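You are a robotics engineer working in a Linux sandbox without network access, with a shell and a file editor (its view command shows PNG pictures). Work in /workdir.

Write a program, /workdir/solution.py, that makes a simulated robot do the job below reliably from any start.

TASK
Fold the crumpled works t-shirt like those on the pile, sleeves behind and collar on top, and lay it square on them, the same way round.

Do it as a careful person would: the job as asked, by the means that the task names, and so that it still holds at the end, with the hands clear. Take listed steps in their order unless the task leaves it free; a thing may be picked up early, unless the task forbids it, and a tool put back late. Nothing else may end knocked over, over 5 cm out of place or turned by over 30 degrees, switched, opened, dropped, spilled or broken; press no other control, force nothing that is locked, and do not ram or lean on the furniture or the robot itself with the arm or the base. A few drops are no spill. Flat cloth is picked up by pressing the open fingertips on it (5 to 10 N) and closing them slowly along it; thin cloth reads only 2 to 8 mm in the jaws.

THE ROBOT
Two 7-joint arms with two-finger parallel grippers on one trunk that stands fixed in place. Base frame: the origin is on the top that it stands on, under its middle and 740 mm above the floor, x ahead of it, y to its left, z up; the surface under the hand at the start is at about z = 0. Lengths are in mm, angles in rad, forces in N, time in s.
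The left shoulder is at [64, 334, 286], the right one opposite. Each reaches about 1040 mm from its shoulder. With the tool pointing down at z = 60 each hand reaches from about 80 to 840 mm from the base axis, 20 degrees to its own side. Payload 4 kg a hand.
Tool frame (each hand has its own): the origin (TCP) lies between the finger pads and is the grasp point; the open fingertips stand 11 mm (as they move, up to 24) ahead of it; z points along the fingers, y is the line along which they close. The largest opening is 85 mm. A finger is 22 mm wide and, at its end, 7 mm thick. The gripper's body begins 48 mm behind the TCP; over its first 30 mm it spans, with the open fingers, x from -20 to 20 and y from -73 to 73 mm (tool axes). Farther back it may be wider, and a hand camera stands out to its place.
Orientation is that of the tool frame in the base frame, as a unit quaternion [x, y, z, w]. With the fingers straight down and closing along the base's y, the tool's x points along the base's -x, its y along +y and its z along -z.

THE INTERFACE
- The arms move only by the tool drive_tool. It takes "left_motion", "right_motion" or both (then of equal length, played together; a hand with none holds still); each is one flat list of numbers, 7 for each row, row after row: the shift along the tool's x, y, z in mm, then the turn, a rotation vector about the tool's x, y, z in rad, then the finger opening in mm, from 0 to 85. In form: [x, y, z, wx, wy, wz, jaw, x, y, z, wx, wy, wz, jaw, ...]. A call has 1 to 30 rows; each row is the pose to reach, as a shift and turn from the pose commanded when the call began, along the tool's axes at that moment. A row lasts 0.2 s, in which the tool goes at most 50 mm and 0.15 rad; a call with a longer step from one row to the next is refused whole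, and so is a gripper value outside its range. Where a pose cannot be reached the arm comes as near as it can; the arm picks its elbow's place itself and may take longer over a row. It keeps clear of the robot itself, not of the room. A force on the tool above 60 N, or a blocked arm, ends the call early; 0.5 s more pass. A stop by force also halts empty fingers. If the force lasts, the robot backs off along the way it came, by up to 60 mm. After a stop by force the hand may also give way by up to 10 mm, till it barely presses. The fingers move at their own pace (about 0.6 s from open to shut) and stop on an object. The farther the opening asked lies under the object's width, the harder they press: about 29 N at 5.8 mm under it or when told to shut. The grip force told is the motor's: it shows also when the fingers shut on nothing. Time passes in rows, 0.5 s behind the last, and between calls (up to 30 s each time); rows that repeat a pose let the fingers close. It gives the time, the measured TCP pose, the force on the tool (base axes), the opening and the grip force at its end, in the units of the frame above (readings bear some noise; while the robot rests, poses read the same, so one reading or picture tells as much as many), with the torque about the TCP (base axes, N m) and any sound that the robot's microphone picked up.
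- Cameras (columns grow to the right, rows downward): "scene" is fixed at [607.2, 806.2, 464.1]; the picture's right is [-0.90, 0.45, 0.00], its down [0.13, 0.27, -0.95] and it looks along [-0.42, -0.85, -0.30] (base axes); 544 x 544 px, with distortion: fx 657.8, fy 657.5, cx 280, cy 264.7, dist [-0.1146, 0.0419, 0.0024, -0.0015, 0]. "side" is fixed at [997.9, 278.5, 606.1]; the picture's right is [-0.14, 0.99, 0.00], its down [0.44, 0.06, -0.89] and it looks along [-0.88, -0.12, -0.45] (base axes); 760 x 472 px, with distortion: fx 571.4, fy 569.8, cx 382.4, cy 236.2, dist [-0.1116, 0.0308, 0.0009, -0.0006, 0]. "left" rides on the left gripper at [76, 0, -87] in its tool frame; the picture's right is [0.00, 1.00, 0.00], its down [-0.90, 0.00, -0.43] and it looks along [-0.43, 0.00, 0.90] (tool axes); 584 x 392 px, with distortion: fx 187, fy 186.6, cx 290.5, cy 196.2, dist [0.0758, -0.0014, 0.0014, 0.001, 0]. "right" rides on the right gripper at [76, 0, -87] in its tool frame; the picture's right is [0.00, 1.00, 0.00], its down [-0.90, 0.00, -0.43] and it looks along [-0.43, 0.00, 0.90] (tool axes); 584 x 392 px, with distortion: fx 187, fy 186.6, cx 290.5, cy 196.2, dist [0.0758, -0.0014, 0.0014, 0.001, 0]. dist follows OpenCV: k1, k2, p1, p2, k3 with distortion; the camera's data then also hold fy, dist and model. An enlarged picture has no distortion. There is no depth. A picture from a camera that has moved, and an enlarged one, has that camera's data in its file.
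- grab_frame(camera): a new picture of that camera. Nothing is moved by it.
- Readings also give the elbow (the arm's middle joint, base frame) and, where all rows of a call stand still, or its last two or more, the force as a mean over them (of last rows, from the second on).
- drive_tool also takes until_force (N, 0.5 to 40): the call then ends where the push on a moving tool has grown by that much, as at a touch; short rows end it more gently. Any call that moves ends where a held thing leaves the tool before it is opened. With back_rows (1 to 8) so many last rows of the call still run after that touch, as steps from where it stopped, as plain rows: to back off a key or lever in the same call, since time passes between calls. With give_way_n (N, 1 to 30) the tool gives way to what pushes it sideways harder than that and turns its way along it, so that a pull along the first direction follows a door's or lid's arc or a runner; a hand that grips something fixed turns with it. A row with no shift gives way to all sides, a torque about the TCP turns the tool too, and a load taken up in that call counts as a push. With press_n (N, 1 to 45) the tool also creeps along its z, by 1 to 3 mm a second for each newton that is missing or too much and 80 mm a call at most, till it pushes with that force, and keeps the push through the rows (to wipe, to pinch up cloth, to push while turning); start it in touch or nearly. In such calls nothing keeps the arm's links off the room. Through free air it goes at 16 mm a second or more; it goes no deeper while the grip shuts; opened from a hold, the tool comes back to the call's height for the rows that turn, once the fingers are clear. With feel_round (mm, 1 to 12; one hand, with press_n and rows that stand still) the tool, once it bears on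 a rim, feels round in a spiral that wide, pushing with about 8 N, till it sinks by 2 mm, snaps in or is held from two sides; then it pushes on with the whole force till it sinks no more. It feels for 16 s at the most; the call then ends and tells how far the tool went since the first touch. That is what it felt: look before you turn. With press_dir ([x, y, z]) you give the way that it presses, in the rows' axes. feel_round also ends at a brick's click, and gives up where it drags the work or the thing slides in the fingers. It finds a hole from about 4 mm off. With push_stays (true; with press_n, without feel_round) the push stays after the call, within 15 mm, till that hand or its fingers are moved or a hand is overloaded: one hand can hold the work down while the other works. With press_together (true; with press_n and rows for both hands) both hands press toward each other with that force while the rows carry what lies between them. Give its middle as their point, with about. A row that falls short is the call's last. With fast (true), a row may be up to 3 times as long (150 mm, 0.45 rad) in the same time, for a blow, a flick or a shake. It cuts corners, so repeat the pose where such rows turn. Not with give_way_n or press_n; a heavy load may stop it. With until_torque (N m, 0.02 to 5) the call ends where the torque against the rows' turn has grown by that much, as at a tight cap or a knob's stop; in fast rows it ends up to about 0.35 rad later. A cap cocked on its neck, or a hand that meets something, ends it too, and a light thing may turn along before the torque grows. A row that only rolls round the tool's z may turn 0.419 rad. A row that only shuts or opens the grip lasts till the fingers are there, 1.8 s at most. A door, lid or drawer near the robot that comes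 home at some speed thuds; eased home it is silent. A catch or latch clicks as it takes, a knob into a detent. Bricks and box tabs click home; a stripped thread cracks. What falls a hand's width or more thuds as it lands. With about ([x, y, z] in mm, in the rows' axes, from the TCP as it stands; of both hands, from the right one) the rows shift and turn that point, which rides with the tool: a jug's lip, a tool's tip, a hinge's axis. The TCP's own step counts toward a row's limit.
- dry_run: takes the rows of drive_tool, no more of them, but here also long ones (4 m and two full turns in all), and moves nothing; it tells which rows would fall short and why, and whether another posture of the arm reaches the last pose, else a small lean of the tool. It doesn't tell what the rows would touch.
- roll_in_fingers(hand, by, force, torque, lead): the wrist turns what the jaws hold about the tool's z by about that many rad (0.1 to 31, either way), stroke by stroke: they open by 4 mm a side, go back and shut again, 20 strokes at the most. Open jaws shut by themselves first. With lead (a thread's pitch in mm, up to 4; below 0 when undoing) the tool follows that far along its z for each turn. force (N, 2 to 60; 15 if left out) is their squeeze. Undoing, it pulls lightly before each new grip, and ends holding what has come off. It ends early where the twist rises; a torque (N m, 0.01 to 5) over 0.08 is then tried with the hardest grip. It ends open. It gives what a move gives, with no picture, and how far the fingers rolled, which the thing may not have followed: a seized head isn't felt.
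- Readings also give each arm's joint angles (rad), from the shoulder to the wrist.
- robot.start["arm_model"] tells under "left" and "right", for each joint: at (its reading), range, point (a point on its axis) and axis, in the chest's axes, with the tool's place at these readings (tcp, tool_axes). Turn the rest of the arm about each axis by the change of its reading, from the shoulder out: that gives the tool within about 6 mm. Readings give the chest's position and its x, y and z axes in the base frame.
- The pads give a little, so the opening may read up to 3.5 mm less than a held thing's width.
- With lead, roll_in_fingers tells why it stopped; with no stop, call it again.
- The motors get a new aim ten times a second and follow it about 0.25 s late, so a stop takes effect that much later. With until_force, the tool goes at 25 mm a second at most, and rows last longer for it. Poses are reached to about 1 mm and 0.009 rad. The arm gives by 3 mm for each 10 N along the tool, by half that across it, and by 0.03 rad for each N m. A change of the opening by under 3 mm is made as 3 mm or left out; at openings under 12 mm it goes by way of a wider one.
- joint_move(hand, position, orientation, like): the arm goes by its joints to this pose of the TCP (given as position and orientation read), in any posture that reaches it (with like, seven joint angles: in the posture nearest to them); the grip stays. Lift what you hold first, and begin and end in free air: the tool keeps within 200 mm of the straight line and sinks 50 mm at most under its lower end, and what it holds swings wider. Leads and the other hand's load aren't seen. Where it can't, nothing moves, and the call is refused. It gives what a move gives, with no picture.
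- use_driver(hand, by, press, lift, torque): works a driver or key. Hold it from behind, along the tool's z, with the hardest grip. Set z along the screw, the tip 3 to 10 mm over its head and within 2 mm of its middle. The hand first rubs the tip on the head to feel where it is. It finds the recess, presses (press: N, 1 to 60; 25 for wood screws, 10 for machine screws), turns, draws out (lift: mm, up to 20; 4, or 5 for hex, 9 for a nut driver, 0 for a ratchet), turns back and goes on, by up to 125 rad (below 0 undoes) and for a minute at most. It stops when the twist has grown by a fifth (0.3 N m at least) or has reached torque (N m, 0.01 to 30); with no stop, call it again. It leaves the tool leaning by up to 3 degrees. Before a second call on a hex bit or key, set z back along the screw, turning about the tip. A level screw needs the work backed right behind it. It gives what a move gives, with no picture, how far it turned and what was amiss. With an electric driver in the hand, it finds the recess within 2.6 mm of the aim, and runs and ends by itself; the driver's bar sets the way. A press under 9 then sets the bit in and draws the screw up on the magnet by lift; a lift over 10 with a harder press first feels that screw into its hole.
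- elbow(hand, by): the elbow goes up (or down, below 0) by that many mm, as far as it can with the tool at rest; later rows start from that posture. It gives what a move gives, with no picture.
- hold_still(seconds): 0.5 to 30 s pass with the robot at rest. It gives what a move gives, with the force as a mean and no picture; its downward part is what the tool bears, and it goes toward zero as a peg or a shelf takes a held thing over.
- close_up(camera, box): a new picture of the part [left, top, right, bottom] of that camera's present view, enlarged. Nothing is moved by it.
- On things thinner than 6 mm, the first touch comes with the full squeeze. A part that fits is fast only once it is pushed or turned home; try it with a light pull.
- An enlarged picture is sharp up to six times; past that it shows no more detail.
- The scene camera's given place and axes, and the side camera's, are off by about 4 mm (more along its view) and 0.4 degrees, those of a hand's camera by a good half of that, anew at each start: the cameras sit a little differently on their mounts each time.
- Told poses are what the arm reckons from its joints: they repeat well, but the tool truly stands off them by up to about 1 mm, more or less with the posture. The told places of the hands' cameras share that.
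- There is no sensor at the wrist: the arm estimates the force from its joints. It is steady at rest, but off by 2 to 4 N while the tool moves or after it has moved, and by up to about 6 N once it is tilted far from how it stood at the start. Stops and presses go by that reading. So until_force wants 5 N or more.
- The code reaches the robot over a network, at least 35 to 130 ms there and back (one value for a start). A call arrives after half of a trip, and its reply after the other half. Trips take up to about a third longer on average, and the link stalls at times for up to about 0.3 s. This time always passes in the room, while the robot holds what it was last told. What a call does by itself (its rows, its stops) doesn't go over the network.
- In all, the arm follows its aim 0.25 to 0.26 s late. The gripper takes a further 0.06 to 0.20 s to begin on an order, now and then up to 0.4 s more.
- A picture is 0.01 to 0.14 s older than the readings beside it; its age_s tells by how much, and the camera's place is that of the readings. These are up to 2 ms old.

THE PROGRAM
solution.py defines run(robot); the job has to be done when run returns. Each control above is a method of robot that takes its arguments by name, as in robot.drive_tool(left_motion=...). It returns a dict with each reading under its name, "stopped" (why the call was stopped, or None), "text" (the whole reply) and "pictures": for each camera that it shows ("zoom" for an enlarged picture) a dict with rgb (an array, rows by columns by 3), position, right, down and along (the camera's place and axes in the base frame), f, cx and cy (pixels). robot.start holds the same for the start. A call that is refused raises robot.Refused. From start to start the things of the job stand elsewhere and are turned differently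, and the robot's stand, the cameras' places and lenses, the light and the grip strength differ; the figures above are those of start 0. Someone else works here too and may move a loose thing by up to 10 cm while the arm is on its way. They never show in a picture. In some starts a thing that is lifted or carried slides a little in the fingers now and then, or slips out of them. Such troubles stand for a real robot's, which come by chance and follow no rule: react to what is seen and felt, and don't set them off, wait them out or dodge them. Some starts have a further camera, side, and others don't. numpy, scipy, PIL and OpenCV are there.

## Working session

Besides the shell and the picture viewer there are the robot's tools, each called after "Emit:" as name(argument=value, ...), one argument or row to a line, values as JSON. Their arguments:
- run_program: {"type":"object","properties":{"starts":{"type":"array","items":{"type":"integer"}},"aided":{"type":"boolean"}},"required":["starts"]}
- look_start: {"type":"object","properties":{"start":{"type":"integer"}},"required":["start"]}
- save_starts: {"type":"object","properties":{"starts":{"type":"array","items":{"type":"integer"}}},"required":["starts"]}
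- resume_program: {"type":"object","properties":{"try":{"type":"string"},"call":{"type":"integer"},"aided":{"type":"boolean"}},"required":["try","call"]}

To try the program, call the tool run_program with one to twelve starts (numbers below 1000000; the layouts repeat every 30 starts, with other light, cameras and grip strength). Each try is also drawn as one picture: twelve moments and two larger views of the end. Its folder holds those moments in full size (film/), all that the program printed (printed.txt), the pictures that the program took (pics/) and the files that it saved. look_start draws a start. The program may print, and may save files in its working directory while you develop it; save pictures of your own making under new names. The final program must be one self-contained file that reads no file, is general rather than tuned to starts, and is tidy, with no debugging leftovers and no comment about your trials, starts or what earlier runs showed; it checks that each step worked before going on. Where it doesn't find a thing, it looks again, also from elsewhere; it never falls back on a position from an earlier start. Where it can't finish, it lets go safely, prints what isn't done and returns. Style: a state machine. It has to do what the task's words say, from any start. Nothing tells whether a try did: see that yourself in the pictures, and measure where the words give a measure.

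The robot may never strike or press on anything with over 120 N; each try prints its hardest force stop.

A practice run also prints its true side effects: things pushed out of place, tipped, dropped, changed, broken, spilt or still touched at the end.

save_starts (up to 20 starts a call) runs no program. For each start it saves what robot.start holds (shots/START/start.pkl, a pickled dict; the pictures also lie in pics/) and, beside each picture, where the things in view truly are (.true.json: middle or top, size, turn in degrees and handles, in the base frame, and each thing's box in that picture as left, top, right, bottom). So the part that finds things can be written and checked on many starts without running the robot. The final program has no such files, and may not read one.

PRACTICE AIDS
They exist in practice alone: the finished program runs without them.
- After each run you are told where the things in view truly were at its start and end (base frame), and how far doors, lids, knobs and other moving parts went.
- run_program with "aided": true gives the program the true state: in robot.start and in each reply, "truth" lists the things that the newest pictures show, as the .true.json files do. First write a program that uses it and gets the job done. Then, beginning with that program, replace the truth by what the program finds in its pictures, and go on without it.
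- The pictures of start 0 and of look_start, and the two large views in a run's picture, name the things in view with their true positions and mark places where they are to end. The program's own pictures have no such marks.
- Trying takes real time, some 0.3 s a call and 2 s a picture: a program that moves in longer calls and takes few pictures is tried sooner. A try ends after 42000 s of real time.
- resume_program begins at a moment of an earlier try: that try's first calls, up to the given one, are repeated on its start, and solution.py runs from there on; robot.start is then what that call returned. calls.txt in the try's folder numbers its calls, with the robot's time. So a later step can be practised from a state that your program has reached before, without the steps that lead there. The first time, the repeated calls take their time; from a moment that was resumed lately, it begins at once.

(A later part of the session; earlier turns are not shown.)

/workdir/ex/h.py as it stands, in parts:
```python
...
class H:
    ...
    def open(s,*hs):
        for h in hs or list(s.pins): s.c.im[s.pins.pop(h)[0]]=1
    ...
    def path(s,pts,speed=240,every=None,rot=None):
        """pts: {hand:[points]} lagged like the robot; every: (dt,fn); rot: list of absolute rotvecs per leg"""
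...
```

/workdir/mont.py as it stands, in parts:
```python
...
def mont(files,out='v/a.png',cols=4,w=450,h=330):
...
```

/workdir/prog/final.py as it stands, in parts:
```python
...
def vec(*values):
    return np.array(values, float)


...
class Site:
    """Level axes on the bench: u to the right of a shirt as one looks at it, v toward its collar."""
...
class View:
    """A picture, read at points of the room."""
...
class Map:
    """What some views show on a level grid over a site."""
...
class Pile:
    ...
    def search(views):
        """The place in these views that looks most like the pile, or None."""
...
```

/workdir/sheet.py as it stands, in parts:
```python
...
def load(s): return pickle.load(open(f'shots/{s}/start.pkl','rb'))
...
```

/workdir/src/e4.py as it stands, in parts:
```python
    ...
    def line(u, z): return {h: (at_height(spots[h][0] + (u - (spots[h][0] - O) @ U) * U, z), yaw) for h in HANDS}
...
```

```bash
cd /workdir; cat prog/c_job.py
```

```text
class Shirt:
    """The measures of the t-shirt, in mm."""

    HALF_BODY = 225.0
    DIAGONAL = 740.0          # between the pinches at a sleeve's tip and at the opposite corner of the hem
    SPAN = 690.0              # between the pinches at the tips of both sleeves
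    LOBE = 420.0              # how far the free sleeve hangs under the diagonal
    HEM_DROP = 495.0          # how far the hem hangs under the held sleeves
    LOWER_PART = 300.0        # from the hem to the cross fold
    COLLAR_DROP = 340.0       # how far the collar hangs under the held cross fold
    SLEEVE_DROP = 490.0       # how far the far sleeve hangs under the held side fold


AHEAD, ACROSS = heading(0.0), heading(PI / 2)


class Job:
    """The state machine: each state does one step, checks it and gives the next state."""

    TIME_LIMIT = 700.0
    MISHAP_LIMIT = 8
    HANG_HEIGHT = 850.0
    SHOW_HEIGHT = 570.0
    HALF_FOLD_AT = (-115.0, -190.0)

    def __init__(self, robot):
        self.body = Body(robot)
        self.arms = self.body.arms
        self.bench = self.home = self.pile = self.station = None
        self.first_hand, self.first_way = None, -0.5
        self.span = self.drop = self.lobe_place = None
        self.poor_holds = 0
        self.undone = ["the shirt is not folded and on the pile"]

    def run(self):
        state, mishaps = self.survey, 0
        while state:
            try:
                state = state()
            except (Mishap, self.body.robot.Refused) as mishap:
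                print("Set back:", mishap)
                mishaps += 1
                closing = state in (self.give_up, self.return_pile, self.finish)
                state = (None if state == self.finish else self.finish) if closing else self.recover
            late = self.body.reading["time"] > self.TIME_LIMIT or mishaps > self.MISHAP_LIMIT
            if late and state in (self.recover, self.pick_up, self.take_lowest):
                state = self.give_up
        print("Not done: " + "; ".join(self.undone) if self.undone else "The shirt lies folded on the pile.")

    # Room and reach

    def room(self, points, pile=None):
        """The distance from points on the bench to the nearest edge or thing."""
        fixtures = [(LEVEL, 95)] + [(at_height(arm.shoulder, 0), 50) for arm in self.arms.values()]
        return np.minimum.reduce([self.bench.inside(points), (pile or self.pile).outside(points),
                                  *(length((points - centre)[..., :2]) - radius for centre, radius in fixtures)])

    def reach(self, hand, points):
        """How far points lie inside the ring in which that hand can pinch upright."""
        distance = length((points - self.arms[hand].shoulder)[..., :2])
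        return np.minimum(distance - 245, 770 - distance)

    def ease(self, poses):
        """The least margin of these poses of the hands: of reach, and from the robot and the back panel."""
        margins, links = [], []
        for hand, wish in poses.items():
            axes, elbow, _, strain = self.arms[hand].stance(wish)
            starts, ends = self.arms[hand].links(wish[:3], axes, elbow)
            links.append((starts[:, None], ends[:, None]))
            margins += [np.min(gap(*links[-1], *Body.MAST) - Arm.RADII[:, None] - Body.MAST_RADII),
                        np.min(self.bench.off_panel(np.linspace(starts, ends, 5)) - Arm.RADII), 100 - 3000 * strain]
        if len(links) == 2:
            margins.append(np.min(gap(*links[0], links[1][0][:, 0], links[1][1][:, 0]) - Arm.RADII[:, None] - Arm.RADII))
        return min(margins)

    def ease_of(self, ways):
        return min(self.ease(dict(zip(ways, poses))) for poses in zip(*ways.values()))

    def headroom(self, hand, points):
        """The margin of that hand when it holds something up at these points."""
        distance, nearest = length((points - self.arms[hand].shoulder)[..., :2]), np.interp(points[..., 2], [300, 500, 800], [150, 290, 400])
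        return np.minimum.reduce([distance - nearest, 800 - distance, self.bench.off_panel(points) - 50, points[..., 0] - 150])

    def best_spot(self, margins, angles=(0.0,)):
        """The spot ahead of the robot, and the direction there, whose least margin is greatest."""
        points = Site(LEVEL, 0.0).at(*np.mgrid[200:601:10, -400:401:10].reshape(2, -1))
        merits = np.array([np.min(margins(points, heading(angle)), axis=0) for angle in angles])
        i, j = np.unravel_index(np.argmax(merits), merits.shape)
        return points[j], heading(angles[i])

    def waiting(self, hand, watching=None):
        """A pose out on the hand's own side, from which its camera may watch a point."""
        arm = self.arms[hand]
        poses = [pose(at_height(arm.shoulder + 390 * heading(angle), 330), 0.0) for angle in SIDE[hand] * vec(0.35, 0.1, -0.15)]
        wish = max(poses, key=lambda wish: min(self.ease({hand: wish}), 60))
        return wish if watching is None else self.upright(hand, wish[:3], watching - wish[:3])

    def hands_along(self, way):
        """The hands in their order along that direction."""
        return sorted(HANDS, key=lambda hand: self.arms[hand].shoulder @ way)

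    def upright(self, hand, tip, closing, tilt=LEVEL):
        """A pose whose fingers close along the given direction."""
        return pose(tip, self.arms[hand].easier_yaw(tip, bearing(closing) + PI / 2), tilt)

    def facing(self, hand, tip, way, tilt=LEVEL):
        """A pose with the camera that way, as nearly as the wrist allows."""
        out = self.arms[hand].outward(tip)
        return pose(tip, out + np.clip(wrap(bearing(way) - out), -1.7, 1.7), tilt)

    def overhead(self, hand, centre, wide_way, height=440.0):
        """A pose from which the hand's camera sees the bench round a point."""
        wish = self.upright(hand, at_height(centre, height), wide_way)
        for _ in range(3):
            axes = self.arms[hand].stance(wish)[0]
            eye, sight = wish[:3] + axes @ (76, 0, -111), axes @ (-0.09, 0, 1)
            wish[:2] += 0.6 * (centre - eye + sight * eye[2] / sight[2])[:2]
        return wish

    def nearest_hand(self, point):
        return max((hand for hand in HANDS if hand not in self.body.holding), key=lambda hand: self.reach(hand, point))

    def fixed_views(self):
        return [self.body.view(camera) for camera in ("scene", "side") if camera in self.body.robot.start["pictures"]]

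    # The ways of the three drapes

    def spread_ways(self, pile, span=Shirt.SPAN, drop=Shirt.HEM_DROP):
        """Lays the shirt over the pile, hem first, and ends with the sleeves as far apart as there is room."""
        site, hem = pile.site, 10 - pile.long / 2
        for last in np.arange(span / 2, 190, -25):
            stops = [(span / 2, hem - 10, drop + pile.top + 40, 0), (span / 2, hem - 10, drop + pile.top, 0),
                     (span / 2, hem + 330, drop + pile.top - 330, 0.5), (last, hem + 450, 75, 0.8)]
            ways = {hand: [self.upright(hand, site.at(side * u, v, z), site.v, tilt * site.v) for u, v, z, tilt in stops]
                    for side, hand in zip((-1, 1), self.hands_along(site.u))}
            if self.ease({hand: way[-1] for hand, way in ways.items()}) > 20:
                break
        return ways

    def half_fold_ways(self, pile, span=2 * Shirt.HALF_BODY - 30):
        """Lays the shirt down collar first, so that its lower part comes to lie underneath."""
        site, ways = pile.site.shifted(*self.HALF_FOLD_AT), {}
        for side, hand in zip((-1, 1), self.hands_along(site.u)):
            fold = site.at(side * span / 2, 0)
            tips = [site.at(side * span / 2, 350, Shirt.COLLAR_DROP + pile.top + 40), site.at(side * span / 2, 350, Shirt.COLLAR_DROP + 12),
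                    fold + (12 + pile.surface(fold)) * UP]
            ways[hand] = [self.upright(hand, tip, site.v) for tip in tips]
        return ways

    def side_fold_ways(self, pile, span=250.0):
        """Lays the far sleeve and side on the pile, and the shirt's front back over them."""
        site, half, ways = pile.site, pile.width / 2, {}
        stops = [(half - 245, Shirt.SLEEVE_DROP + 55, 0), (half - 245, Shirt.SLEEVE_DROP + 5, 0), (half - 5, 250, 0.6), (0, 118, 0.6), (8 - half, 26, 0.6)]
        for along, hand in zip((22, 22 + span), self.hands_along(site.v)):
            ways[hand] = [pose(site.at(u, along - pile.long / 2, pile.top + z), bearing(-site.v), tilt * site.u) for u, z, tilt in stops]
        return ways

    def choose_station(self):
        """Where the pile has to stand for both hands to work on it: at home if that will do."""
        site = self.home.site
        distance = max(length((site.at(self.home.width / 2, 22 - self.home.long / 2) - arm.shoulder)[:2]) for arm in self.arms.values())
        shift = 0.0 if 940 < distance < 1015 else 970 - distance
        return Pile(site.shifted(shift, 0), self.home.width, self.home.long, self.home.top)

    # Steps that several states use

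    def look_at_pile(self, either_way=False):
        """Measures where the pile stands; gives the view."""
        site = self.pile.site
        hand = self.nearest_hand(site.origin)
        for height, wide_way in ((420, site.v), (470, site.u)):
            self.body.move({hand: [self.overhead(hand, site.origin, wide_way, height)]}, jaw=85)
            view = self.body.view(hand)
            pile = self.pile.refit(view, either_way)
            if pile:
                self.pile = pile
                return view
        raise Mishap("the pile does not show where it was")

    def push_pile(self, goal):
        """Slides the pile there with two fingertips at its side, and looks whether it has come."""
        for _ in range(4):
            site = self.pile.site
            u, v = site.of(goal.origin)
            if max(abs(u), abs(v)) < 22:
                return True
            way, distance, half = (np.sign(u) * site.u, abs(u), self.pile.width / 2) if abs(u) > abs(v) else (np.sign(v) * site.v, abs(v), self.pile.long / 2)
            hand = self.nearest_hand(site.origin + (distance / 2 - half) * way)
            tilt = 0.6 * (way @ heading(self.arms[hand].outward(site.origin - half * way)) > 0.3)
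            start = site.origin - (half + 7 - 25 * tilt) * way
            wish = self.upright(hand, start, np.cross(UP, way), tilt * way)
            self.body.move({hand: [wish + pose(200 * UP - 30 * way, 0), wish + pose(-30 * way, 0)]}, jaw=85)
            self.body.move({hand: [wish + pose(distance * way, 0)]}, step=22)
            self.body.move({hand: [wish + pose((distance - 35) * way, 0), wish + pose((distance - 35) * way + 200 * UP, 0)]})
            self.pile.site = Site(site.origin + distance * way, site.angle)
            self.look_at_pile()
        return False

    def loose_cloth(self, chart):
        """The largest piece of cloth on the bench beside the pile."""
        mask = chart.largest(chart.cloth & (self.pile.outside(chart.points) > 22) & (self.bench.inside(chart.points) > -20), 2500)
        if mask is None:
            raise Mishap("no cloth shows where the shirt should lie")
        return mask

    def pinch_tip(self, hand, guess, way, height=270.0):
        """Looks for the end of the lying cloth in that direction and pinches it; gives where it lay."""
        for _ in range(3):
            self.body.move({hand: [self.facing(hand, at_height(guess + 20 * way, height), way)]}, jaw=85)
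            chart = Map([self.body.view(hand)], Site(guess, bearing(way)), (-260, 240), (-190, 190))
            tip, inward = chart.outmost(self.loose_cloth(chart), way)
            if length(tip - guess) < 150 or self.room(tip) < 25:
                if self.room(tip + 20 * inward) < 25 or self.reach(hand, tip + 20 * inward) < -60:
                    raise Mishap("the tip of the cloth lies out of reach")
                if self.body.pinch({hand: self.facing(hand, tip + 20 * inward, -inward)}, 45):
                    return tip
            guess = tip
        raise Mishap("the fingers got no hold of the tip")

    def lower_edge(self, site, long, deep, views):
        """Places along a site's v axis and how high the hanging cloth ends there, by the views that show it."""
        z, v, u = np.mgrid[10:440:10, -long:long + 1:10, -deep:deep + 1:10]
        points = site.at(u, v, z).reshape(len(z), -1, 3)
        colours, seen = map(np.array, zip(*(view.read(points) for view in views)))
        seen &= np.array([self.pile.off_sight(view.place, points) for view in views]) > 15
        labels, count = ndimage.label(((is_blue(colours) | ~seen).all(0) & seen.any(0)).reshape(z.shape).any(2))
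        if count == 0:
            raise Mishap("no shirt hangs from the hands")
        cloth = labels == 1 + np.argmax(np.bincount(labels.ravel())[1:])
        return v[0, :, 0], ndimage.median_filter(np.where(cloth, z[..., 0], 440).min(0), 3)

    def between_hands(self):
        return length(self.body.tip("left") - self.body.tip("right"))

    def holds(self, site, u, z, places):
        """Poses of hands that hold the cloth out along a site's v axis."""
        return {hand: self.facing(hand, site.at(u, v, z), SIDE[hand] * site.v + site.u) for hand, v in places.items()}

    def stretch(self, longest):
        """Draws the held cloth taut; gives the distance between the hands then."""
        left, right = map(self.body.tip, HANDS)
        pull = unit(left - right) * (longest - length(left - right)) / 2
        self.body.feel({hand: [self.body.offset(hand, SIDE[hand] * pull)] for hand in HANDS}, 6)
        return self.between_hands()

    def look_down(self, hand, centre, wide_way):
        """Lifts both open hands off the cloth and looks at it with one."""
        body, idle = self.body, other(hand)
        clear = {h: body.offset(h, 130 * UP - 30 * body.tool(h)[1][:, 2]) for h in HANDS}
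        body.move({hand: [clear[hand], self.overhead(hand, centre, wide_way)], idle: [clear[idle], self.waiting(idle)]}, jaw=85)
        body.raise_elbows()
        return body.view(hand)

    # States

    def survey(self):
        """Finds the pile, its height and the bench's edges."""
        body = self.body
        body.move({hand: [body.offset(hand, (500 - body.tip(hand)[2]) * UP)] for hand in HANDS})
        views = self.fixed_views()
        for angles in ((-0.3, 0.5), (1.3,), (2.1,)):
            for hand in HANDS:
                for angle in SIDE[hand] * vec(*angles):
                    body.swing(hand, pose(at_height(self.arms[hand].shoulder + 370 * heading(angle), 540), angle, 0.3 * heading(angle)))
                    views.append(body.view(hand))
            self.pile = Pile.search(views)
            if self.pile:
                break
        else:
            self.undone.append("no pile was found")
            return self.finish
        views.append(self.look_at_pile(either_way=True))
        site = self.pile.site
        hand = self.nearest_hand(site.origin)
        self.bench = Bench(views, self.pile)
        wish = self.upright(hand, site.at(0, 0, 100), site.u)
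        body.move({hand: [wish + pose(200 * UP, 0), wish]}, jaw=0)
        if body.feel({hand: [wish - pose(90 * UP, 0)]}, 6):
            self.pile.top = body.tip(hand)[2]
        body.move({hand: [wish + pose(200 * UP, 0)]}, jaw=85)
        self.look_at_pile()
        self.home = Pile(self.pile.site, self.pile.width, self.pile.long, self.pile.top)
        self.station = self.choose_station()
        self.first_hand = self.hands_along(self.pile.site.u)[0]
        for hand in HANDS:
            body.swing(hand, self.waiting(hand))
        return self.pick_up

    def pick_up(self):
        """Pinches the lying shirt at a tip of its rim."""
        body, hand, site = self.body, self.first_hand, self.pile.site
        spot, _ = self.best_spot(lambda points, _: [self.room(points), *(self.reach(h, points) for h in HANDS)])
        body.move({hand: [self.overhead(hand, spot, site.u)], other(hand): [self.waiting(other(hand))]}, jaw=85)
        chart = Map([body.view(hand), body.view(other(hand)), *self.fixed_views()], site, (-900, 450), (self.bench.front, self.bench.back), 4.0, 15.0)
        mask = self.loose_cloth(chart)
        for angle in (0, 0.8, -0.8, 1.6, -1.6, 2.4, -2.4):
            way = heading(site.angle + self.first_way + angle)
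            tip, _ = chart.outmost(mask, way)
            if self.room(tip) > 35 and self.reach(hand, tip) > -20:
                break
        else:
            raise Mishap("the shirt lies out of reach")
        self.pinch_tip(hand, tip, way)
        return self.take_lowest

    def take_lowest(self):
        """Hangs the shirt from one hand, trails its lowest tip on the bench and pinches that with the other."""
        body = self.body
        holder, = body.holding
        taker = other(holder)
        spot, way = self.best_spot(lambda points, way: [
            self.room(points, self.station), self.room(points + 130 * way, self.station), self.reach(taker, points) + 70,
            self.headroom(holder, points + 390 * way + 500 * UP) + 60, self.headroom(holder, points - 110 * way + self.HANG_HEIGHT * UP) + 60],
            SIDE[holder] * np.arange(0.9, 1.7, 0.1))
        start = spot - 110 * way
        body.move({holder: [body.offset(holder, 200 * UP), self.facing(holder, start + self.HANG_HEIGHT * UP, AHEAD)],
                   taker: [self.waiting(taker, start)]}, jaw=85, rest=2)
        if length(self.pile.site.origin - self.station.site.origin) > 35:
            self.push_pile(self.station.site)
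            body.move({taker: [self.waiting(taker, start)]})
        _, edge = self.lower_edge(Site(body.tip(holder), 0.0), 90, 90, [body.view(taker), *self.fixed_views()])
        hung = min(self.HANG_HEIGHT - edge.min(), Shirt.DIAGONAL + 30)
        body.move({holder: [self.facing(holder, start + (hung + 30) * UP, AHEAD), self.facing(holder, spot + 390 * way + (hung - 270) * UP, way)]})
        body.raise_elbows()
        self.pinch_tip(taker, spot, -way)
        if hung > Shirt.SPAN:
            return self.examine
        body.let_go([holder])
        return self.take_lowest

    def examine(self):
        """Draws the shirt taut before the fixed cameras; its lower edge tells what the hands hold."""
        body, scene = self.body, self.body.view("scene")

        def margins(points, way):
            across = np.cross(UP, way)
            marks = [points + v * across + z * UP for v in (-190, 190) for z in (40, 330)]
            return [*(self.headroom(hand, points + SIDE[hand] * 370 * across + self.SHOW_HEIGHT * UP) + 50 for hand in HANDS),
                    *map(scene.inside, marks), *(self.pile.off_sight(scene.place, mark) for mark in marks),
                    300 * (np.abs(unit((points - scene.place) * (1, 1, 0)) @ way) - 0.55), 50 + self.room(points) / 5]

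        spot, way = self.best_spot(margins, np.arange(-0.8, 0.9, 0.1))
        site, width = Site(spot, bearing(way)), self.between_hands()
        tops = self.holds(site, 0, self.SHOW_HEIGHT, {hand: SIDE[hand] * width / 2 for hand in HANDS})
        body.move({hand: [body.offset(hand, max(0, 250 - body.tip(hand)[2]) * UP), top] for hand, top in tops.items()})
        self.span = self.stretch(Shirt.DIAGONAL + 70) - 15
        v, edge = self.lower_edge(site, 300, 40, self.fixed_views())
        drops = self.SHOW_HEIGHT - edge
        self.drop, self.lobe_place = drops.max(), v[drops >= drops.max() - 10].mean()
        if self.span > Shirt.SPAN - 100 and min(drops[np.abs(v - side) < 45].max() for side in (-170, 170)) > Shirt.HEM_DROP - 75:
            self.drop = np.median(drops[np.abs(v) < 170])
            return self.spread
        if self.span > Shirt.SPAN - 20 and self.drop > Shirt.LOBE - 70 and abs(self.lobe_place) > 60:
            return self.take_sleeve
        self.poor_holds += 1
        hand = body.holding[self.poor_holds % 2 if self.span > Shirt.SPAN - 50 else 0]
        body.move({hand: [body.offset(hand, -150 * SIDE[hand] * site.v)]})
        body.let_go([hand])
        return self.take_lowest

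    def take_sleeve(self):
        """With the diagonal held, trails the free sleeve on the bench; the hand that has the hem changes to it."""
        body, hem_hand = self.body, HANDS[int(self.lobe_place < 0)]
        places = {hand: SIDE[hand] * self.span / 2 - self.lobe_place for hand in HANDS}
        stops = [(90, self.drop + 40), (-210, self.drop - 210), (-235, 150)]
        spot, way = self.best_spot(lambda points, way: [
            self.room(points), self.room(points - 120 * way), self.reach(hem_hand, points) + 40,
            *(self.headroom(hand, points + u * way + v * np.cross(UP, way) + z * UP) + 40 for hand, v in places.items() for u, z in stops)],
            np.arange(-0.6, 0.7, 0.1))
        site = Site(spot, bearing(way))
        body.move({hand: [self.holds(site, u, z, places)[hand] for u, z in stops] for hand in HANDS})
        body.move({hem_hand: [body.offset(hem_hand, -20 * SIDE[hem_hand] * site.v - 100 * UP)]})
        body.let_go([hem_hand])
        body.move({hem_hand: [body.offset(hem_hand, 120 * UP)]})
        self.pinch_tip(hem_hand, spot, unit(way + 0.45 * SIDE[hem_hand] * site.v))
        return self.examine

    def spread(self):
        """Lays the shirt over the pile by its sleeves."""
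        body, ways = self.body, self.spread_ways(self.pile, self.span, self.drop)
        body.move({hand: way[:1] for hand, way in ways.items()}, rest=2)
        body.raise_elbows()
        body.move({hand: way[1:] for hand, way in ways.items()}, step=40)
        body.let_go(HANDS)
        body.move({hand: [body.offset(hand, 70 * UP - 110 * self.pile.site.v)] for hand in HANDS})
        return self.fold_across

    def find_seams(self, view):
        """The places on the side seams where the cross fold ends."""
        site, places = self.pile.site, []
        chart = Map([view], site, (-360, 360), (-280, 260))
        shirt = chart.largest(chart.cloth, 100000)
        for side in (-1, 1):
            edge = np.where(shirt, side * chart.u, 0).max(1) if shirt is not None else 0 * chart.v[:, 0]
            beside = chart.v[:, 0][ndimage.minimum_filter1d(edge, 9) > self.pile.width / 2 + 22]
            if len(beside) < 100 or beside[0] > -60:
                raise Mishap("the shirt does not lie open over the pile")
            v = beside[0] - 8 + Shirt.LOWER_PART
            places.append(site.at(side * (np.median(edge[np.abs(chart.v[:, 0] - v) < 20]) - 14), v))
        return places

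    def fold_across(self):
        """Lifts the shirt by its side seams and lays it down with its lower part underneath."""
        body, site = self.body, self.pile.site
        hands = self.hands_along(site.u)
        for _ in range(3):
            seams = self.find_seams(self.look_down(hands[1], site.at(0, -20), site.u))
            spots = {hand: self.upright(hand, seam, site.v) for hand, seam in zip(hands, seams)}
            body.move({hand: [spot + pose(250 * UP, 0)] for hand, spot in spots.items()})
            if body.pinch(spots, 50):
                break
        else:
            raise Mishap("the fingers got no hold of the side seams")
        ways = self.half_fold_ways(self.pile, min(length(seams[0] - seams[1]), 400))
        body.move({hand: [body.offset(hand, 250 * UP), way[0]] for hand, way in ways.items()})
        self.fold_span = self.stretch(2 * Shirt.HALF_BODY + 20) - 8
        body.move(self.half_fold_ways(self.pile, self.fold_span), step=36)
        body.let_go(HANDS, 40)
        return self.fold_sides

    def find_logo(self, chart):
        """The points of the print on the shirt's front, or None."""
        inner = ndimage.binary_erosion(chart.cloth, iterations=6)
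        if not inner.any():
            return None
        red = chart.rgb[..., 0]
        bright = inner & (red > 1.9 * np.median(red[inner]) + 10)
        words = chart.largest(ndimage.binary_dilation(bright, iterations=6), 5000)
        return None if words is None else words & bright

    def fold_sides(self):
        """Lifts the halved shirt by a side fold and lays it on the pile with both sides and sleeves behind."""
        body, site = self.body, self.pile.site.shifted(*self.HALF_FOLD_AT)
        hands, half = self.hands_along(site.v), self.pile.width / 2
        for _ in range(3):
            view = self.look_down(hands[1], site.at(-70, 150), site.u)
            chart = Map([view], site, (-400, 240), (-80, 400), height=self.pile.surface)
            logo = self.find_logo(chart)
            if logo is None:
                self.first_hand, self.first_way = self.hands_along(site.u)[1], PI
                raise Mishap("the shirt lies front down")
            u = np.clip(np.percentile(chart.u[logo], 1) + 95, -30, 30) - half
            fold = np.min(chart.v[chart.largest(chart.cloth) & (np.abs(chart.u - u) < 12)])
            spots = {hand: pose(site.at(u, fold + along), bearing(-site.v)) for hand, along in zip(hands, (22, 268))}
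            body.move({hand: [spot + pose(250 * UP, 0)] for hand, spot in spots.items()})
            if body.pinch(spots, 50):
                break
        else:
            raise Mishap("the fingers got no hold of the side fold")
        ways = self.side_fold_ways(self.pile)
        body.move({hand: [body.offset(hand, 300 * UP), way[0]] for hand, way in ways.items()}, rest=3)
        body.move({hand: way[1:] for hand, way in ways.items()}, step=30)
        body.let_go(HANDS, 28)
        body.move({hand: [body.offset(hand, -50 * body.tool(hand)[1][:, 2])] for hand in HANDS}, step=25)
        return self.inspect

    def inspect(self):
        """Compares the folded shirt with the pile under it."""
        site = self.pile.site
        view = self.look_down(self.nearest_hand(site.origin), site.origin, site.v)
        chart = Map([view], site, (-300, 300), (-330, 330), height=self.pile.top + 15)
        if self.find_logo(chart) is not None:
            self.undone = []
        return self.return_pile

    def recover(self):
        """Goes on from one hand that still has the shirt, or else from the shirt as it lies."""
        body = self.body
        if self.home is None:
            return self.survey
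        body.holding = [hand for hand in body.holding if body.has_cloth(hand)][-1:]
        free = [hand for hand in HANDS if hand not in body.holding]
        body.let_go(free)
        body.move({hand: [body.offset(hand, max(0, 250 - body.tip(hand)[2]) * UP)] for hand in free})
        return self.take_lowest if body.holding else self.pick_up

    def give_up(self):
        """Puts the shirt down on the bench."""
        body = self.body
        if body.holding:
            spot, _ = self.best_spot(lambda points, _: [self.room(points)])
            body.let_go(body.holding[1:] or [other(body.holding[0])])
            hand, = body.holding
            body.move({other(hand): [self.waiting(other(hand))], hand: [self.facing(hand, spot + 600 * UP, AHEAD)]})
            body.move({hand: [self.facing(hand, spot + 110 * UP, AHEAD)]})
            body.let_go([hand])
        return self.return_pile if self.home else self.finish

    def return_pile(self):
        if length(self.pile.site.origin - self.home.site.origin) > 30 and not self.push_pile(self.home.site):
            self.undone.append("the pile is not back in its place")
        return self.finish

    def finish(self):
        """Opens the hands and lifts them clear."""
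        body = self.body
        body.holding = []
        body.move({hand: [body.offset(hand, max(0, 330 - body.tip(hand)[2]) * UP)] for hand in HANDS}, jaw=85)
        return None


def run(robot):
    Job(robot).run()
```

```bash
cd /workdir; cat prog/d_debug.py; cat build.sh mk.sh mf.sh; tail -30 solution.py
```

```text
# ---------------- development wrapper ----------------
def run(robot):
    import sys, time, traceback, functools
    mock = type(robot).__name__ == 'Mock'
    if not mock:
        sys.stdout = open('log.txt', 'w', buffering=1)
    np.set_printoptions(precision=2, suppress=True, linewidth=200)
    t0 = time.time(); T = {}; count = [0]
    def absorb(d):
        for t in d.get('truth') or []:
            if t['name'] == 'works t-shirt': T['s'] = t
            elif t['name'].startswith('folded') and t['centre'][2] > 20: T['p'] = t
    class Proxy:
        Refused = robot.Refused; start = robot.start
        def __getattr__(self, name):
            def call(**kw):
                try: d = getattr(robot, name)(**kw)
                except robot.Refused as e:
                    print('   REFUSED', name, e); raise
                count[0] += 1; absorb(d)
                if name in ('grab_frame', 'close_up'):
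                    s = T.get('s'); print(f"   #{count[0]} pic {kw['camera']}", *((s['own_corners'], s['neck'], s.get('lies_open'), s['top_z'], T.get('p', {}).get('centre'), T.get('p', {}).get('yaw')) if s and d.get('truth') else ()))
                    return d
                opts = {k: v for k, v in kw.items() if k in ('press_n', 'until_force', 'hand', 'by')}; n = len(kw.get('left_motion') or kw.get('right_motion') or []) // 7
                line = f"   #{count[0]} {name[:5]} {n} {opts or ''} t={d['time']} real={time.time()-t0:.0f}"
                for h in HANDS:
                    if h + '_motion' in kw or kw.get('hand') == h:
                        p = vec(*d[h + '_position']) + 24 * Rotation.from_quat(d[h + '_orientation']).as_matrix()[:, 2]; q = d[h + '_joint angles']
                        line += f" | {h[0]} {p.round().astype(int).tolist()} w{d[h+'_width']} F{np.round(d[h+'_ft_force']).astype(int).tolist()} q{np.round(q,1).tolist()}"
                print(line)
                if d['stopped']: print('      STOP', d['stopped'])
                for l in d['text'].split('\n'):
                    if l and not l.startswith(('time', 'left', 'right', 'chest', 'truth', 'stopped', 'stops so far')): print('      text:', l[:250])
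                if DEV['spy'] and not mock and name == 'drive_tool' and job.body.holding and n > 9 and 'until_force' not in kw:
                    self.grab_frame(camera='side' if 'side' in robot.start['pictures'] else 'scene')
                return d
            return call
    def show(x):
        if isinstance(x, Pile): return f'Pile({x.site.origin[:2]},{np.degrees(x.site.angle):.1f},{x.width:.0f}x{x.long:.0f},{x.top:.0f})'
        if isinstance(x, (list, tuple)): return '(' + ', '.join(map(show, x)) + ')'
        if isinstance(x, dict): return '{' + ', '.join(f'{k}: {show(v)}' for k, v in x.items()) + '}'
        if isinstance(x, np.ndarray): return str(x) if x.size < 10 else str(x[::3]) if x.ndim == 1 and x.dtype == int and x.min() > 0 else f'<{x.sum():.0f}>'
        if isinstance(x, float): return f'{x:.1f}'
        return getattr(x, '__name__', None) or (str(x) if isinstance(x, (str, int, bool, type(None), np.bool_)) else type(x).__name__)
    def spy(cls, name, state=False):
        f = getattr(cls, name)
        @functools.wraps(f)
        def g(*a, **k):
            if state:
                print(f"== {name} t={job.body.reading['time']} span={show(job.span)} drop={job.drop} at={show(job.lobe_place)} holding={job.body.holding} pile={show(job.pile)}")
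                if job.body.reading['time'] > DEV['cap'] and name not in ('finish', 'inspect', 'return_pile', 'fold_sides', 'fold_across') or name in DEV['stop']: raise KeyboardInterrupt
                if mock: robot.mark(name)
            if state and mock: print('  HELD', robot.report())
            r = f(*a, **k)
            if not state: print(f'  {name}{show(a[1:])} -> {show(r)}')
            return r
        setattr(cls, name, g)
    for name in STATES: spy(Job, name, True)
    for cls, names in ((Job, SPIED), (Body, 'pinch'), (Pile, 'refit'), (Map, 'outmost')):
        for name in names.split(): spy(cls, name)
    job = Job(Proxy()); absorb(robot.start)
    variant = int(robot.start['pictures']['left']['rgb'].astype(int).sum())
    try:
        prepare(job, variant, robot)
        job.run()
    except KeyboardInterrupt: print('CAPPED')
    except Exception: traceback.print_exc(file=sys.stdout)
    if job.bench: print('bench', job.bench.front, job.bench.back, 'home', show(job.home), 'station', show(job.station))


STATES = 'survey pick_up take_lowest examine take_sleeve spread fold_across fold_sides inspect recover give_up return_pile finish'.split()
SPIED = 'best_spot lower_edge pinch_tip stretch find_seams find_logo push_pile'
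DEV = dict(cap=330, spy=True, stop=())


def prepare(job, variant, robot):
    if type(robot).__name__ == 'Mock': robot.prepare(job, globals())
#!/bin/bash
cd /workdir/prog; cat a_motion.py b_vision.py c_job.py > final.py; cat final.py d_debug.py > dev.py
#!/bin/bash
# mk.sh CAP "start seed" "start seed" ... : run mocks two at a time
cap=$1; shift; cd /workdir; ./build.sh
printf '%s\n' "$@" | xargs -P2 -I{} bash -c 'set -- {}; SET="DEV[\"cap\"]='$cap';$SET" python3 -u sim/mock.py prog/dev.py $1 $2 aided > /tmp/m$1_$2$TAG.txt 2>&1'
for a in "$@"; do set -- $a; echo "--- $a"; grep -v '^   #\|outmost\|best_spot\|  pinch(\|STOP force' /tmp/m$1_$2$TAG.txt | sed 's/ pile=Pile.*//' | cut -c1-150 | tail -${N:-45}; done
#!/bin/bash
# mf.sh CAP "start seed pkl" ... : resume mocks from snapshots
cap=$1; shift; cd /workdir; ./build.sh
printf '%s\n' "$@" | xargs -P2 -I{} bash -c 'set -- {}; FROM=$3 TAG=$4 SET="DEV[\"cap\"]='$cap';$SET" python3 -u sim/mock.py prog/dev.py $1 $2 aided > /tmp/m$1_$2$4.txt 2>&1'
for a in "$@"; do set -- $a; echo "--- $a"; grep -v '^   #\|outmost\|  pinch(\|STOP force' /tmp/m$1_$2$4.txt | sed 's/ pile=Pile.*//' | cut -c1-150 | tail -${N:-45}; done
            return r
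        setattr(cls, name, g)
    for name in STATES: spy(Job, name, True)
    for cls, names in ((Job, SPIED), (Body, 'pinch'), (Pile, 'refit'), (Map, 'outmost')):
        for name in names.split(): spy(cls, name)
    job = Job(Proxy()); absorb(robot.start)
    variant = int(robot.start['pictures']['left']['rgb'].astype(int).sum())
    try:
        prepare(job, variant, robot)
        job.run()
    except KeyboardInterrupt: print('CAPPED')
    except Exception: traceback.print_exc(file=sys.stdout)
    if job.bench: print('bench', job.bench.front, job.bench.back, 'home', show(job.home), 'station', show(job.station))


STATES = 'survey pick_up take_lowest examine take_sleeve spread fold_across fold_sides inspect recover give_up return_pile finish'.split()
SPIED = 'best_spot lower_edge pinch_tip stretch find_seams find_logo push_pile'
DEV = dict(cap=330, spy=True, stop=())


def prepare(job, variant, robot):
    if type(robot).__name__ == 'Mock': robot.prepare(job, globals())


def prepare(job, variant, robot):
    def pinch(self, spots, jaw):
        print('would pinch', spots); raise KeyboardInterrupt
    Body.pinch = pinch
    DEV['cap'] = 70
    Job.MISHAP_LIMIT = 0
```

```bash
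cd /workdir; for s in 16 14; do echo "--- $s"; cut -c1-260 runs/010_start$s/log.txt | grep -v " pic " | tail -22; done; ls runs/010_start0/pics
```

```text
--- 16
   #15 drive 5 {'until_force': 6} t=34.9 real=120 | r [430, -459, 39] w0.0 F[-1, 1, 2] q[-0.2, 0.6, 0.2, 2.0, -0.3, 0.6, 1.4]
      STOP stopped in row 4 (right hand): the force on the tool changed by as much as was asked; the commanded pose now lies on the row's line, as far along as the tool got
   #16 drive 6  t=37.5 real=130 | r [430, -458, 299] w85.2 F[-1, 3, 1] q[-0.1, 0.2, 0.3, 1.6, -0.1, 1.4, 1.2]
   #17 drive 12  t=40.5 real=138 | r [411, -440, 420] w85.2 F[2, 4, 0] q[0.1, 0.1, 0.4, 1.3, -0.1, 1.7, -0.4]
  refit(View, False) -> Pile([ 430.21 -460.41],315.8,266x348,39)
   #19 joint 0 {'hand': 'left'} t=43.0 real=148 | l [462, 305, 345] w83.6 F[31, 41, 27] q[0.1, 0.2, 0.1, 1.4, -0.1, 1.5, -0.1]
   #20 joint 0 {'hand': 'right'} t=46.0 real=159 | r [427, -463, 329] w85.2 F[-1, 2, 2] q[-0.3, 0.2, 0.1, 1.5, -0.0, 1.5, 0.4]
== pick_up t=46.0 span=None drop=None at=None holding=[] pile=Pile([ 430.21 -460.41],315.8,266x348,39)
  best_spot(<lambda>) -> ([410. -20.   0.], [1. 0. 0.])
   #21 drive 18  t=47.0 real=164 | l [467, 304, 344] w85.2 F[1, 1, -1] q[0.1, 0.2, 0.1, 1.4, -0.1, 1.5, -0.0] | r [427, -463, 329] w85.2 F[0, 2, 1] q[-0.3, 0.2, 0.1, 1.5, -0.0, 1.5, 0.4]
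      STOP stopped in row 2 (left hand): the force on the tool passed its limit at 62 N (the readings are from after the stop); the commanded pose is now the measured one
   #22 drive 18  t=48.8 real=169 | l [509, 297, 361] w85.2 F[0, 0, -1] q[0.1, 0.3, -0.0, 1.3, 0.1, 1.5, 0.4] | r [427, -463, 329] w85.2 F[-1, 2, 1] q[-0.3, 0.2, 0.1, 1.5, -0.0, 1.5, 0.4]
      STOP stopped in row 6 (left hand): the arm was blocked (hand on something outside); the commanded pose is now the measured one
   #23 drive 14  t=50.5 real=175 | l [536, 286, 387] w85.2 F[-1, -2, 1] q[0.2, 0.3, -0.1, 1.2, 0.3, 1.6, 0.8] | r [427, -463, 329] w85.2 F[-1, 2, 2] q[-0.3, 0.2, 0.1, 1.5, -0.0, 1.5, 0.4]
      STOP stopped in row 6 (left hand): the arm was blocked (hand on something outside); the commanded pose is now the measured one
Set back: the hands did not get there (stopped in row 6 (left hand): the arm was blocked (hand on something outside); the commanded pose is now the measured one)
== give_up t=50.5 span=None drop=None at=None holding=[] pile=Pile([ 430.21 -460.41],315.8,266x348,39)
== return_pile t=50.5 span=None drop=None at=None holding=[] pile=Pile([ 430.21 -460.41],315.8,266x348,39)
== finish t=50.5 span=None drop=None at=None holding=[] pile=Pile([ 430.21 -460.41],315.8,266x348,39)
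   #24 drive 1  t=51.3 real=179 | l [537, 286, 386] w85.2 F[2, 0, 0] q[0.2, 0.3, -0.1, 1.2, 0.3, 1.6, 0.7] | r [427, -463, 330] w85.2 F[-2, 1, 2] q[-0.3, 0.2, 0.1, 1.5, -0.0, 1.5, 0.4]
Not done: the shirt is not folded and on the pile
bench -241.0 557.0 home Pile([ 430.21 -460.41],315.8,266x348,39) station Pile([ 368.8  -400.74],315.8,266x348,39)
--- 14
   #14 drive 17  t=32.5 real=93 | r [174, -631, 100] w0.0 F[-2, -1, 0] q[-0.6, 0.4, 0.9, 2.2, -0.5, 0.7, 1.7]
   #15 drive 5 {'until_force': 6} t=36.0 real=108 | r [175, -632, 39] w0.0 F[-1, 0, 0] q[-0.7, 0.5, 0.6, 2.3, -0.7, 0.5, 1.9]
      STOP stopped in row 4 (right hand): the force on the tool changed by as much as was asked; the commanded pose now lies on the row's line, as far along as the tool got
   #16 drive 6  t=37.8 real=116 | r [177, -629, 301] w85.1 F[-1, 0, 0] q[-0.3, 0.0, 0.9, 1.8, -0.0, 1.3, 1.3]
   #17 drive 12  t=40.9 real=126 | r [175, -605, 420] w85.1 F[0, -1, -1] q[-0.3, -0.1, 0.8, 1.5, 0.0, 1.7, -0.4]
  refit(View, False) -> Pile([ 176.43 -630.  ],271.2,271x351,39)
   #19 joint 0 {'hand': 'left'} t=43.3 real=135 | l [426, 464, 330] w85.1 F[1, 2, 1] q[-0.3, 0.2, 0.0, 1.5, 0.0, 1.5, 0.4]
   #20 joint 0 {'hand': 'right'} t=46.6 real=144 | r [427, -463, 330] w85.1 F[0, -2, 1] q[-0.3, 0.2, 0.1, 1.5, -0.0, 1.5, 0.4]
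== pick_up t=46.6 span=None drop=None at=None holding=[] pile=Pile([ 176.43 -630.  ],271.2,271x351,39)
  best_spot(<lambda>) -> ([430.   0.   0.], [1. 0. 0.])
   #21 drive 10  t=50.0 real=157 | l [393, 13, 442] w85.1 F[2, 0, 0] q[0.6, 0.4, -0.4, 0.9, 0.1, 1.9, -0.9] | r [426, -464, 330] w85.1 F[0, -2, 2] q[-0.3, 0.2, 0.1, 1.5, -0.0, 1.5, 0.4]
  outmost(<2543>, [-0.46 -0.89  0.  ]) -> ([ 164.73 -325.18    0.  ], [0.27 0.96 0.  ])
   #26 drive 15  t=54.8 real=177 | l [197, -283, 299] w85.1 F[1, 0, 2] q[1.2, 0.9, -0.6, 0.6, 0.5, 1.8, 0.2]
   #27 drive 3  t=55.6 real=180 | l [197, -282, 299] w85.1 F[1, -1, 2] q[1.2, 0.9, -0.6, 0.6, 0.5, 1.8, 0.2]
   #28 drive 3  t=56.5 real=183 | l [197, -282, 299] w85.1 F[1, -1, 2] q[1.2, 0.9, -0.6, 0.6, 0.5, 1.8, 0.2]
Set back: the hands did not get there (None)
== give_up t=56.5 span=None drop=None at=None holding=[] pile=Pile([ 176.43 -630.  ],271.2,271x351,39)
== return_pile t=56.5 span=None drop=None at=None holding=[] pile=Pile([ 176.43 -630.  ],271.2,271x351,39)
== finish t=56.5 span=None drop=None at=None holding=[] pile=Pile([ 176.43 -630.  ],271.2,271x351,39)
   #29 drive 1  t=57.3 real=186 | l [197, -282, 330] w85.1 F[1, 2, 1] q[1.2, 0.8, -0.6, 0.6, 0.5, 1.7, 0.2] | r [426, -464, 330] w85.1 F[0, -2, 2] q[-0.3, 0.2, 0.1, 1.5, -0.0, 1.5, 0.4]
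Not done: the shirt is not folded and on the pile
bench -241.0 545.0 home Pile([ 176.43 -630.  ],271.2,271x351,39) station Pile([ 173.8  -500.79],271.2,271x351,39)
000_left.json
000_left.png
000_right.json
000_right.png
000_scene.json
000_scene.png
000_side.json
000_side.png
002_scene.json
002_scene.png
003_side.json
003_side.png
006_left.json
006_left.png
008_left.json
008_left.png
011_right.json
011_right.png
013_right.json
013_right.png
015_left.json
015_left.png
022_left.json
022_left.png
028_right.json
028_right.png
029_left.json
029_left.png
030_scene.json
030_scene.png
031_side.json
031_side.png
033_right.json
033_right.png
```

```bash
cd /workdir; cat pk.py; cat tj.py; cat mont.py; cut -c1-220 runs/010_start0/log.txt
```

```text
import json,cv2,numpy as np,sys
sys.path.insert(0,'/workdir/src')
from lib import *
def pic(f):
    f=f.replace('.png',''); p=json.load(open(f+'.json')); p['rgb']=cv2.imread(f+'.png')[...,::-1].copy()
    for k in('position','right','down','along'): p[k]=np.array(p[k],float)
    return p
def ticks(im,hx,hy,pitch):
    im=np.ascontiguousarray(im[...,::-1])
    for x in range(-1000,1001,100):
        if abs(x)<=hx: cv2.putText(im,str(x),(int((x+hx)/pitch)-12,10),0,.35,(0,0,255))
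        if abs(x)<=hy: cv2.putText(im,str(x),(0,int((hy-x)/pitch)+4),0,.35,(0,0,255))
        for y in range(-1000,1001,100): cv2.drawMarker(im,(int((x+hx)/pitch),int((hy-y)/pitch)),(0,0,255),0,5)
    return im
def top(f,c,a,hx,hy,pitch=1.):
    return ticks(sample(pic(f),grid(np.array(c,float),a,hx,hy,pitch)[2]),hx,hy,pitch)
def wall(f,c,a,hx,hy,pitch=1.):
    x,y,_=grid(vec(0,0,0),0,hx,hy,pitch); return ticks(sample(pic(f),np.array(c,float)+x[...,None]*heading(a)+y[...,None]*UP),hx,hy,pitch)
import sys,runpy,numpy as np,sheet
np.set_printoptions(precision=2,suppress=True,linewidth=200)
G=runpy.run_path('prog/final.py'); globals().update({k:v for k,v in G.items() if not k.startswith('__')})
sys.path.insert(0,'sim'); from mock import PILE
class R:
    Refused=Exception
def mkjob(start,station=True):
    r=R(); r.start=sheet.load(start); j=Job(r); x,y,a=PILE[start]; j.home=Pile(Site(vec(x,y,0),np.radians(a+1)),278,360,39)
    j.bench=Bench.__new__(Bench); j.bench.site=Site(vec(x,y,0),np.radians(a)); j.bench.front,j.bench.back=-227,523
    j.pile=j.station=j.choose_station() if station else j.home; return j
import sys,cv2,glob,numpy as np
def mont(files,out='v/a.png',cols=4,w=450,h=330):
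    ims=[]
    for f in files:
        im=cv2.imread(f) if isinstance(f,str) else f; k=min(w/im.shape[1],h/im.shape[0]); im=cv2.resize(im,None,fx=k,fy=k,interpolation=cv2.INTER_AREA if k<1 else cv2.INTER_CUBIC)[:h,:w]
        c=np.zeros((h,w,3),'u1'); c[:im.shape[0],:im.shape[1]]=im
        if isinstance(f,str): cv2.putText(c,f.replace('runs/','').replace('pics/','').replace('.png','').replace('start',''),(3,14),0,.45,(0,0,255))
        ims.append(c)
    while len(ims)%cols: ims.append(ims[0]*0)
    cv2.imwrite(out,np.vstack([np.hstack(ims[i:i+cols]) for i in range(0,len(ims),cols)]))
if __name__=='__main__': mont(sys.argv[2:],cols=int(sys.argv[1]),w=1800//int(sys.argv[1]),h=1260//int(sys.argv[1]))
== survey t=0.0 span=None drop=None at=None holding=[] pile=None
   #1 drive 6  t=1.8 real=6 | l [472, 379, 501] w85.3 F[0, 2, 0] q[0.7, 0.3, 1.3, 1.0, -0.4, 1.9, -2.7] | r [376, -23, 501] w85.3 F[0, 0, -1] q[0.7, 0.2, -0.1, 0.9, 0.0, 1.8, 2.4]
   #2 pic scene [[293.0, 157.0, 55.0], [337.0, 78.0, 2.0], [296.0, 133.0, 1.0], [427.0, 190.0, 1.0]] [343.0, 163.0, 4.0] 0.13 133.0 [600.0, 426.0, 29.0] 46.0
   #3 pic side [[293.0, 157.0, 55.0], [337.0, 78.0, 2.0], [296.0, 133.0, 1.0], [427.0, 190.0, 1.0]] [343.0, 163.0, 4.0] 0.13 133.0 [600.0, 426.0, 29.0] 46.0
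   #4 joint 0 {'hand': 'left'} t=10.6 real=29 | l [413, 221, 540] w85.3 F[0, 2, 0] q[0.6, -0.0, 0.3, 1.1, 0.0, 1.8, -0.0]
   #5 pic left [[293.0, 157.0, 55.0], [337.0, 78.0, 2.0], [296.0, 133.0, 1.0], [427.0, 190.0, 1.0]] [343.0, 163.0, 4.0] 0.13 133.0 [600.0, 426.0, 29.0] 46.0
   #6 joint 0 {'hand': 'left'} t=14.2 real=39 | l [384, 507, 540] w85.3 F[2, 1, 0] q[-0.4, -0.0, 0.2, 1.1, -0.0, 1.8, 0.0]
   #7 pic left [[293.0, 157.0, 55.0], [337.0, 78.0, 2.0], [296.0, 133.0, 1.0], [427.0, 190.0, 1.0]] [343.0, 163.0, 4.0] 0.13 133.0 [600.0, 426.0, 29.0] 46.0
   #8 joint 0 {'hand': 'right'} t=21.9 real=60 | r [414, -220, 540] w85.3 F[0, 0, 0] q[0.3, -0.0, 0.0, 1.1, -0.0, 1.8, 0.0]
   #9 pic right [[293.0, 157.0, 55.0], [337.0, 78.0, 2.0], [296.0, 133.0, 1.0], [427.0, 190.0, 1.0]] [343.0, 163.0, 4.0] 0.13 133.0 [600.0, 426.0, 29.0] 46.0
   #10 joint 0 {'hand': 'right'} t=24.6 real=68 | r [385, -507, 540] w85.3 F[-2, 1, 1] q[-0.1, -0.0, 0.4, 1.1, 0.0, 1.8, -0.0]
   #11 pic right [[293.0, 157.0, 55.0], [337.0, 78.0, 2.0], [296.0, 133.0, 1.0], [427.0, 190.0, 1.0]] [343.0, 163.0, 4.0] 0.13 133.0 [600.0, 426.0, 29.0] 46.0
   #12 drive 6  t=26.7 real=75 | l [568, 412, 419] w85.3 F[0, 2, 0] q[-0.1, 0.5, 0.1, 0.8, -0.0, 1.9, -0.6]
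   #13 pic left [[293.0, 157.0, 55.0], [337.0, 78.0, 2.0], [296.0, 133.0, 1.0], [427.0, 190.0, 1.0]] [343.0, 163.0, 4.0] 0.13 133.0 [600.0, 426.0, 29.0] 46.0
  refit(View, True) -> Pile([598.69 433.68],45.5,270x353,38)
   #14 drive 17  t=31.2 real=88 | l [599, 434, 102] w0.0 F[1, 1, 2] q[-0.3, 0.7, -0.2, 1.4, 0.2, 1.0, 0.8]
   #15 drive 5 {'until_force': 6} t=34.9 real=103 | l [599, 434, 37] w0.0 F[0, 2, 5] q[-0.3, 0.8, -0.2, 1.4, 0.2, 0.9, 0.8]
      STOP stopped in row 5 (left hand): the force on the tool changed by as much as was asked; the commanded pose now lies on the row's line, as far along as the tool got
   #16 drive 6  t=36.7 real=112 | l [597, 435, 298] w85.3 F[1, 3, 0] q[-0.3, 0.6, -0.2, 1.0, 0.1, 1.6, 0.9]
   #17 drive 12  t=39.7 real=123 | l [565, 411, 420] w85.3 F[2, 2, -1] q[-0.1, 0.5, 0.1, 0.8, -0.1, 1.8, -0.6]
   #18 pic left [[293.0, 157.0, 55.0], [337.0, 78.0, 2.0], [296.0, 133.0, 1.0], [427.0, 190.0, 1.0]] [343.0, 163.0, 4.0] 0.13 133.0 [601.0, 426.0, 29.0] 46.0
  refit(View, False) -> Pile([597.09 432.95],46.0,273x354,37)
   #19 joint 0 {'hand': 'left'} t=43.5 real=135 | l [426, 464, 330] w85.3 F[2, 2, 0] q[-0.4, 0.2, -0.0, 1.5, -0.0, 1.5, 0.4]
   #20 joint 0 {'hand': 'right'} t=46.1 real=143 | r [427, -463, 330] w85.3 F[2, 0, 0] q[-0.3, 0.2, 0.1, 1.5, -0.0, 1.5, 0.4]
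== pick_up t=46.1 span=None drop=None at=None holding=[] pile=Pile([597.09 432.95],46.0,273x354,37)
  best_spot(<lambda>) -> ([430. 150.   0.], [1. 0. 0.])
   #21 drive 18  t=50.5 real=157 | l [426, 464, 330] w85.3 F[1, 1, 1] q[-0.4, 0.2, -0.0, 1.5, 0.0, 1.5, 0.4] | r [408, 87, 442] w85.3 F[0, -1, 0] q[0.7, 0.6, -0.6, 0.6, 0.3, 1.9, 1.4]
   #22 pic right [[293.0, 157.0, 55.0], [337.0, 78.0, 2.0], [296.0, 133.0, 1.0], [427.0, 190.0, 1.0]] [343.0, 163.0, 4.0] 0.13 133.0 [601.0, 426.0, 29.0] 46.0
   #23 pic left [[293.0, 157.0, 55.0], [337.0, 78.0, 2.0], [296.0, 133.0, 1.0], [427.0, 190.0, 1.0]] [343.0, 163.0, 4.0] 0.13 133.0 [601.0, 426.0, 29.0] 46.0
   #24 pic scene [[293.0, 157.0, 55.0], [337.0, 78.0, 2.0], [296.0, 133.0, 1.0], [427.0, 190.0, 1.0]] [343.0, 163.0, 4.0] 0.13 133.0 [601.0, 426.0, 29.0] 46.0
   #25 pic side [[293.0, 157.0, 55.0], [337.0, 78.0, 2.0], [296.0, 133.0, 1.0], [427.0, 190.0, 1.0]] [343.0, 163.0, 4.0] 0.13 133.0 [601.0, 426.0, 29.0] 46.0
  outmost(<3432>, [0.95 0.3  0.  ]) -> ([431.01 229.66   0.  ], [-0.89 -0.45  0.  ])
   #26 drive 15  t=54.8 real=176 | r [450, 235, 270] w85.3 F[0, 1, -1] q[0.9, 0.9, -0.2, 0.6, 0.2, 1.5, -0.7]
   #27 pic right [[293.0, 157.0, 55.0], [337.0, 78.0, 2.0], [296.0, 133.0, 1.0], [427.0, 190.0, 1.0]] [343.0, 163.0, 4.0] 0.13 133.0 [601.0, 426.0, 29.0] 46.0
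  outmost(<11246>, [0.95 0.3  0.  ]) -> ([429.8  231.13   0.  ], [-0.88 -0.48  0.  ])
would pinch {'right': array([412.25, 221.54,   0.  ,   0.5 ,   0.  ,   0.  ,   0.  ])}
CAPPED
bench -241.0 893.0 home Pile([597.09 432.95],46.0,273x354,37) station Pile([535.87 369.59],46.0,273x354,37)
```

```bash
cd /workdir; cat > rv.py <<'EOF'
"""real views from run folders"""
import json,cv2,glob,os,re,numpy as np
from tj import *
class FB:
    jaw={'left':85,'right':85}
    def rods(self): return (np.zeros((0,3)),np.zeros((0,3)),np.zeros(0))
def rpic(f):
    f=f.replace('.png',''); p=json.load(open(f+'.json')); p['rgb']=cv2.imread(f+'.png')[...,::-1].copy(); return p
def rview(f,body=None):
    cam=re.search(r'_(left|right|scene|side|zoom)',os.path.basename(f)).group(1)
    return View(rpic(f),body or FB(),cam)
EOF
python3 - <<'EOF'
import sys; sys.path.insert(0,'/workdir')
from rv import *
from mont import mont
ims=[]
for s in (0,1,7,9,14,16,20,23,29):
    fs=sorted(glob.glob(f'runs/010_start{s}/pics/*.png'))
    fs=[f for f in fs if not os.path.basename(f).startswith('000')]
    n=[i for i,f in enumerate(fs) if 'left' in f or 'right' in f]
    fs=fs[:n[4]+1] if s not in (20,29) else fs[:n[6]+1]
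    vs=[rview(f) for f in fs]
    x,y,a=PILE[s]
    if s==20: x,y,a=-214,388,135
    site=Site(vec(x,y,0),np.radians(a+1))
    ch=Map([v for v,f in zip(vs,fs) if 'left' in f or 'right' in f],site,(-1100,500),(-500,900),3.0,0.0)
    im=np.clip(ch.rgb,0,255).astype('u1')[::-1,:,::-1].copy()
    for v in (-227,523): cv2.line(im,(0,int((900-v)/3)),(30,int((900-v)/3)),(0,0,255))
    cv2.putText(im,str(s),(5,20),0,.7,(0,255,0),2)
    ims.append(im)
mont(ims,cols=3,w=535,h=468)
EOF
```

```text
(no output)
```

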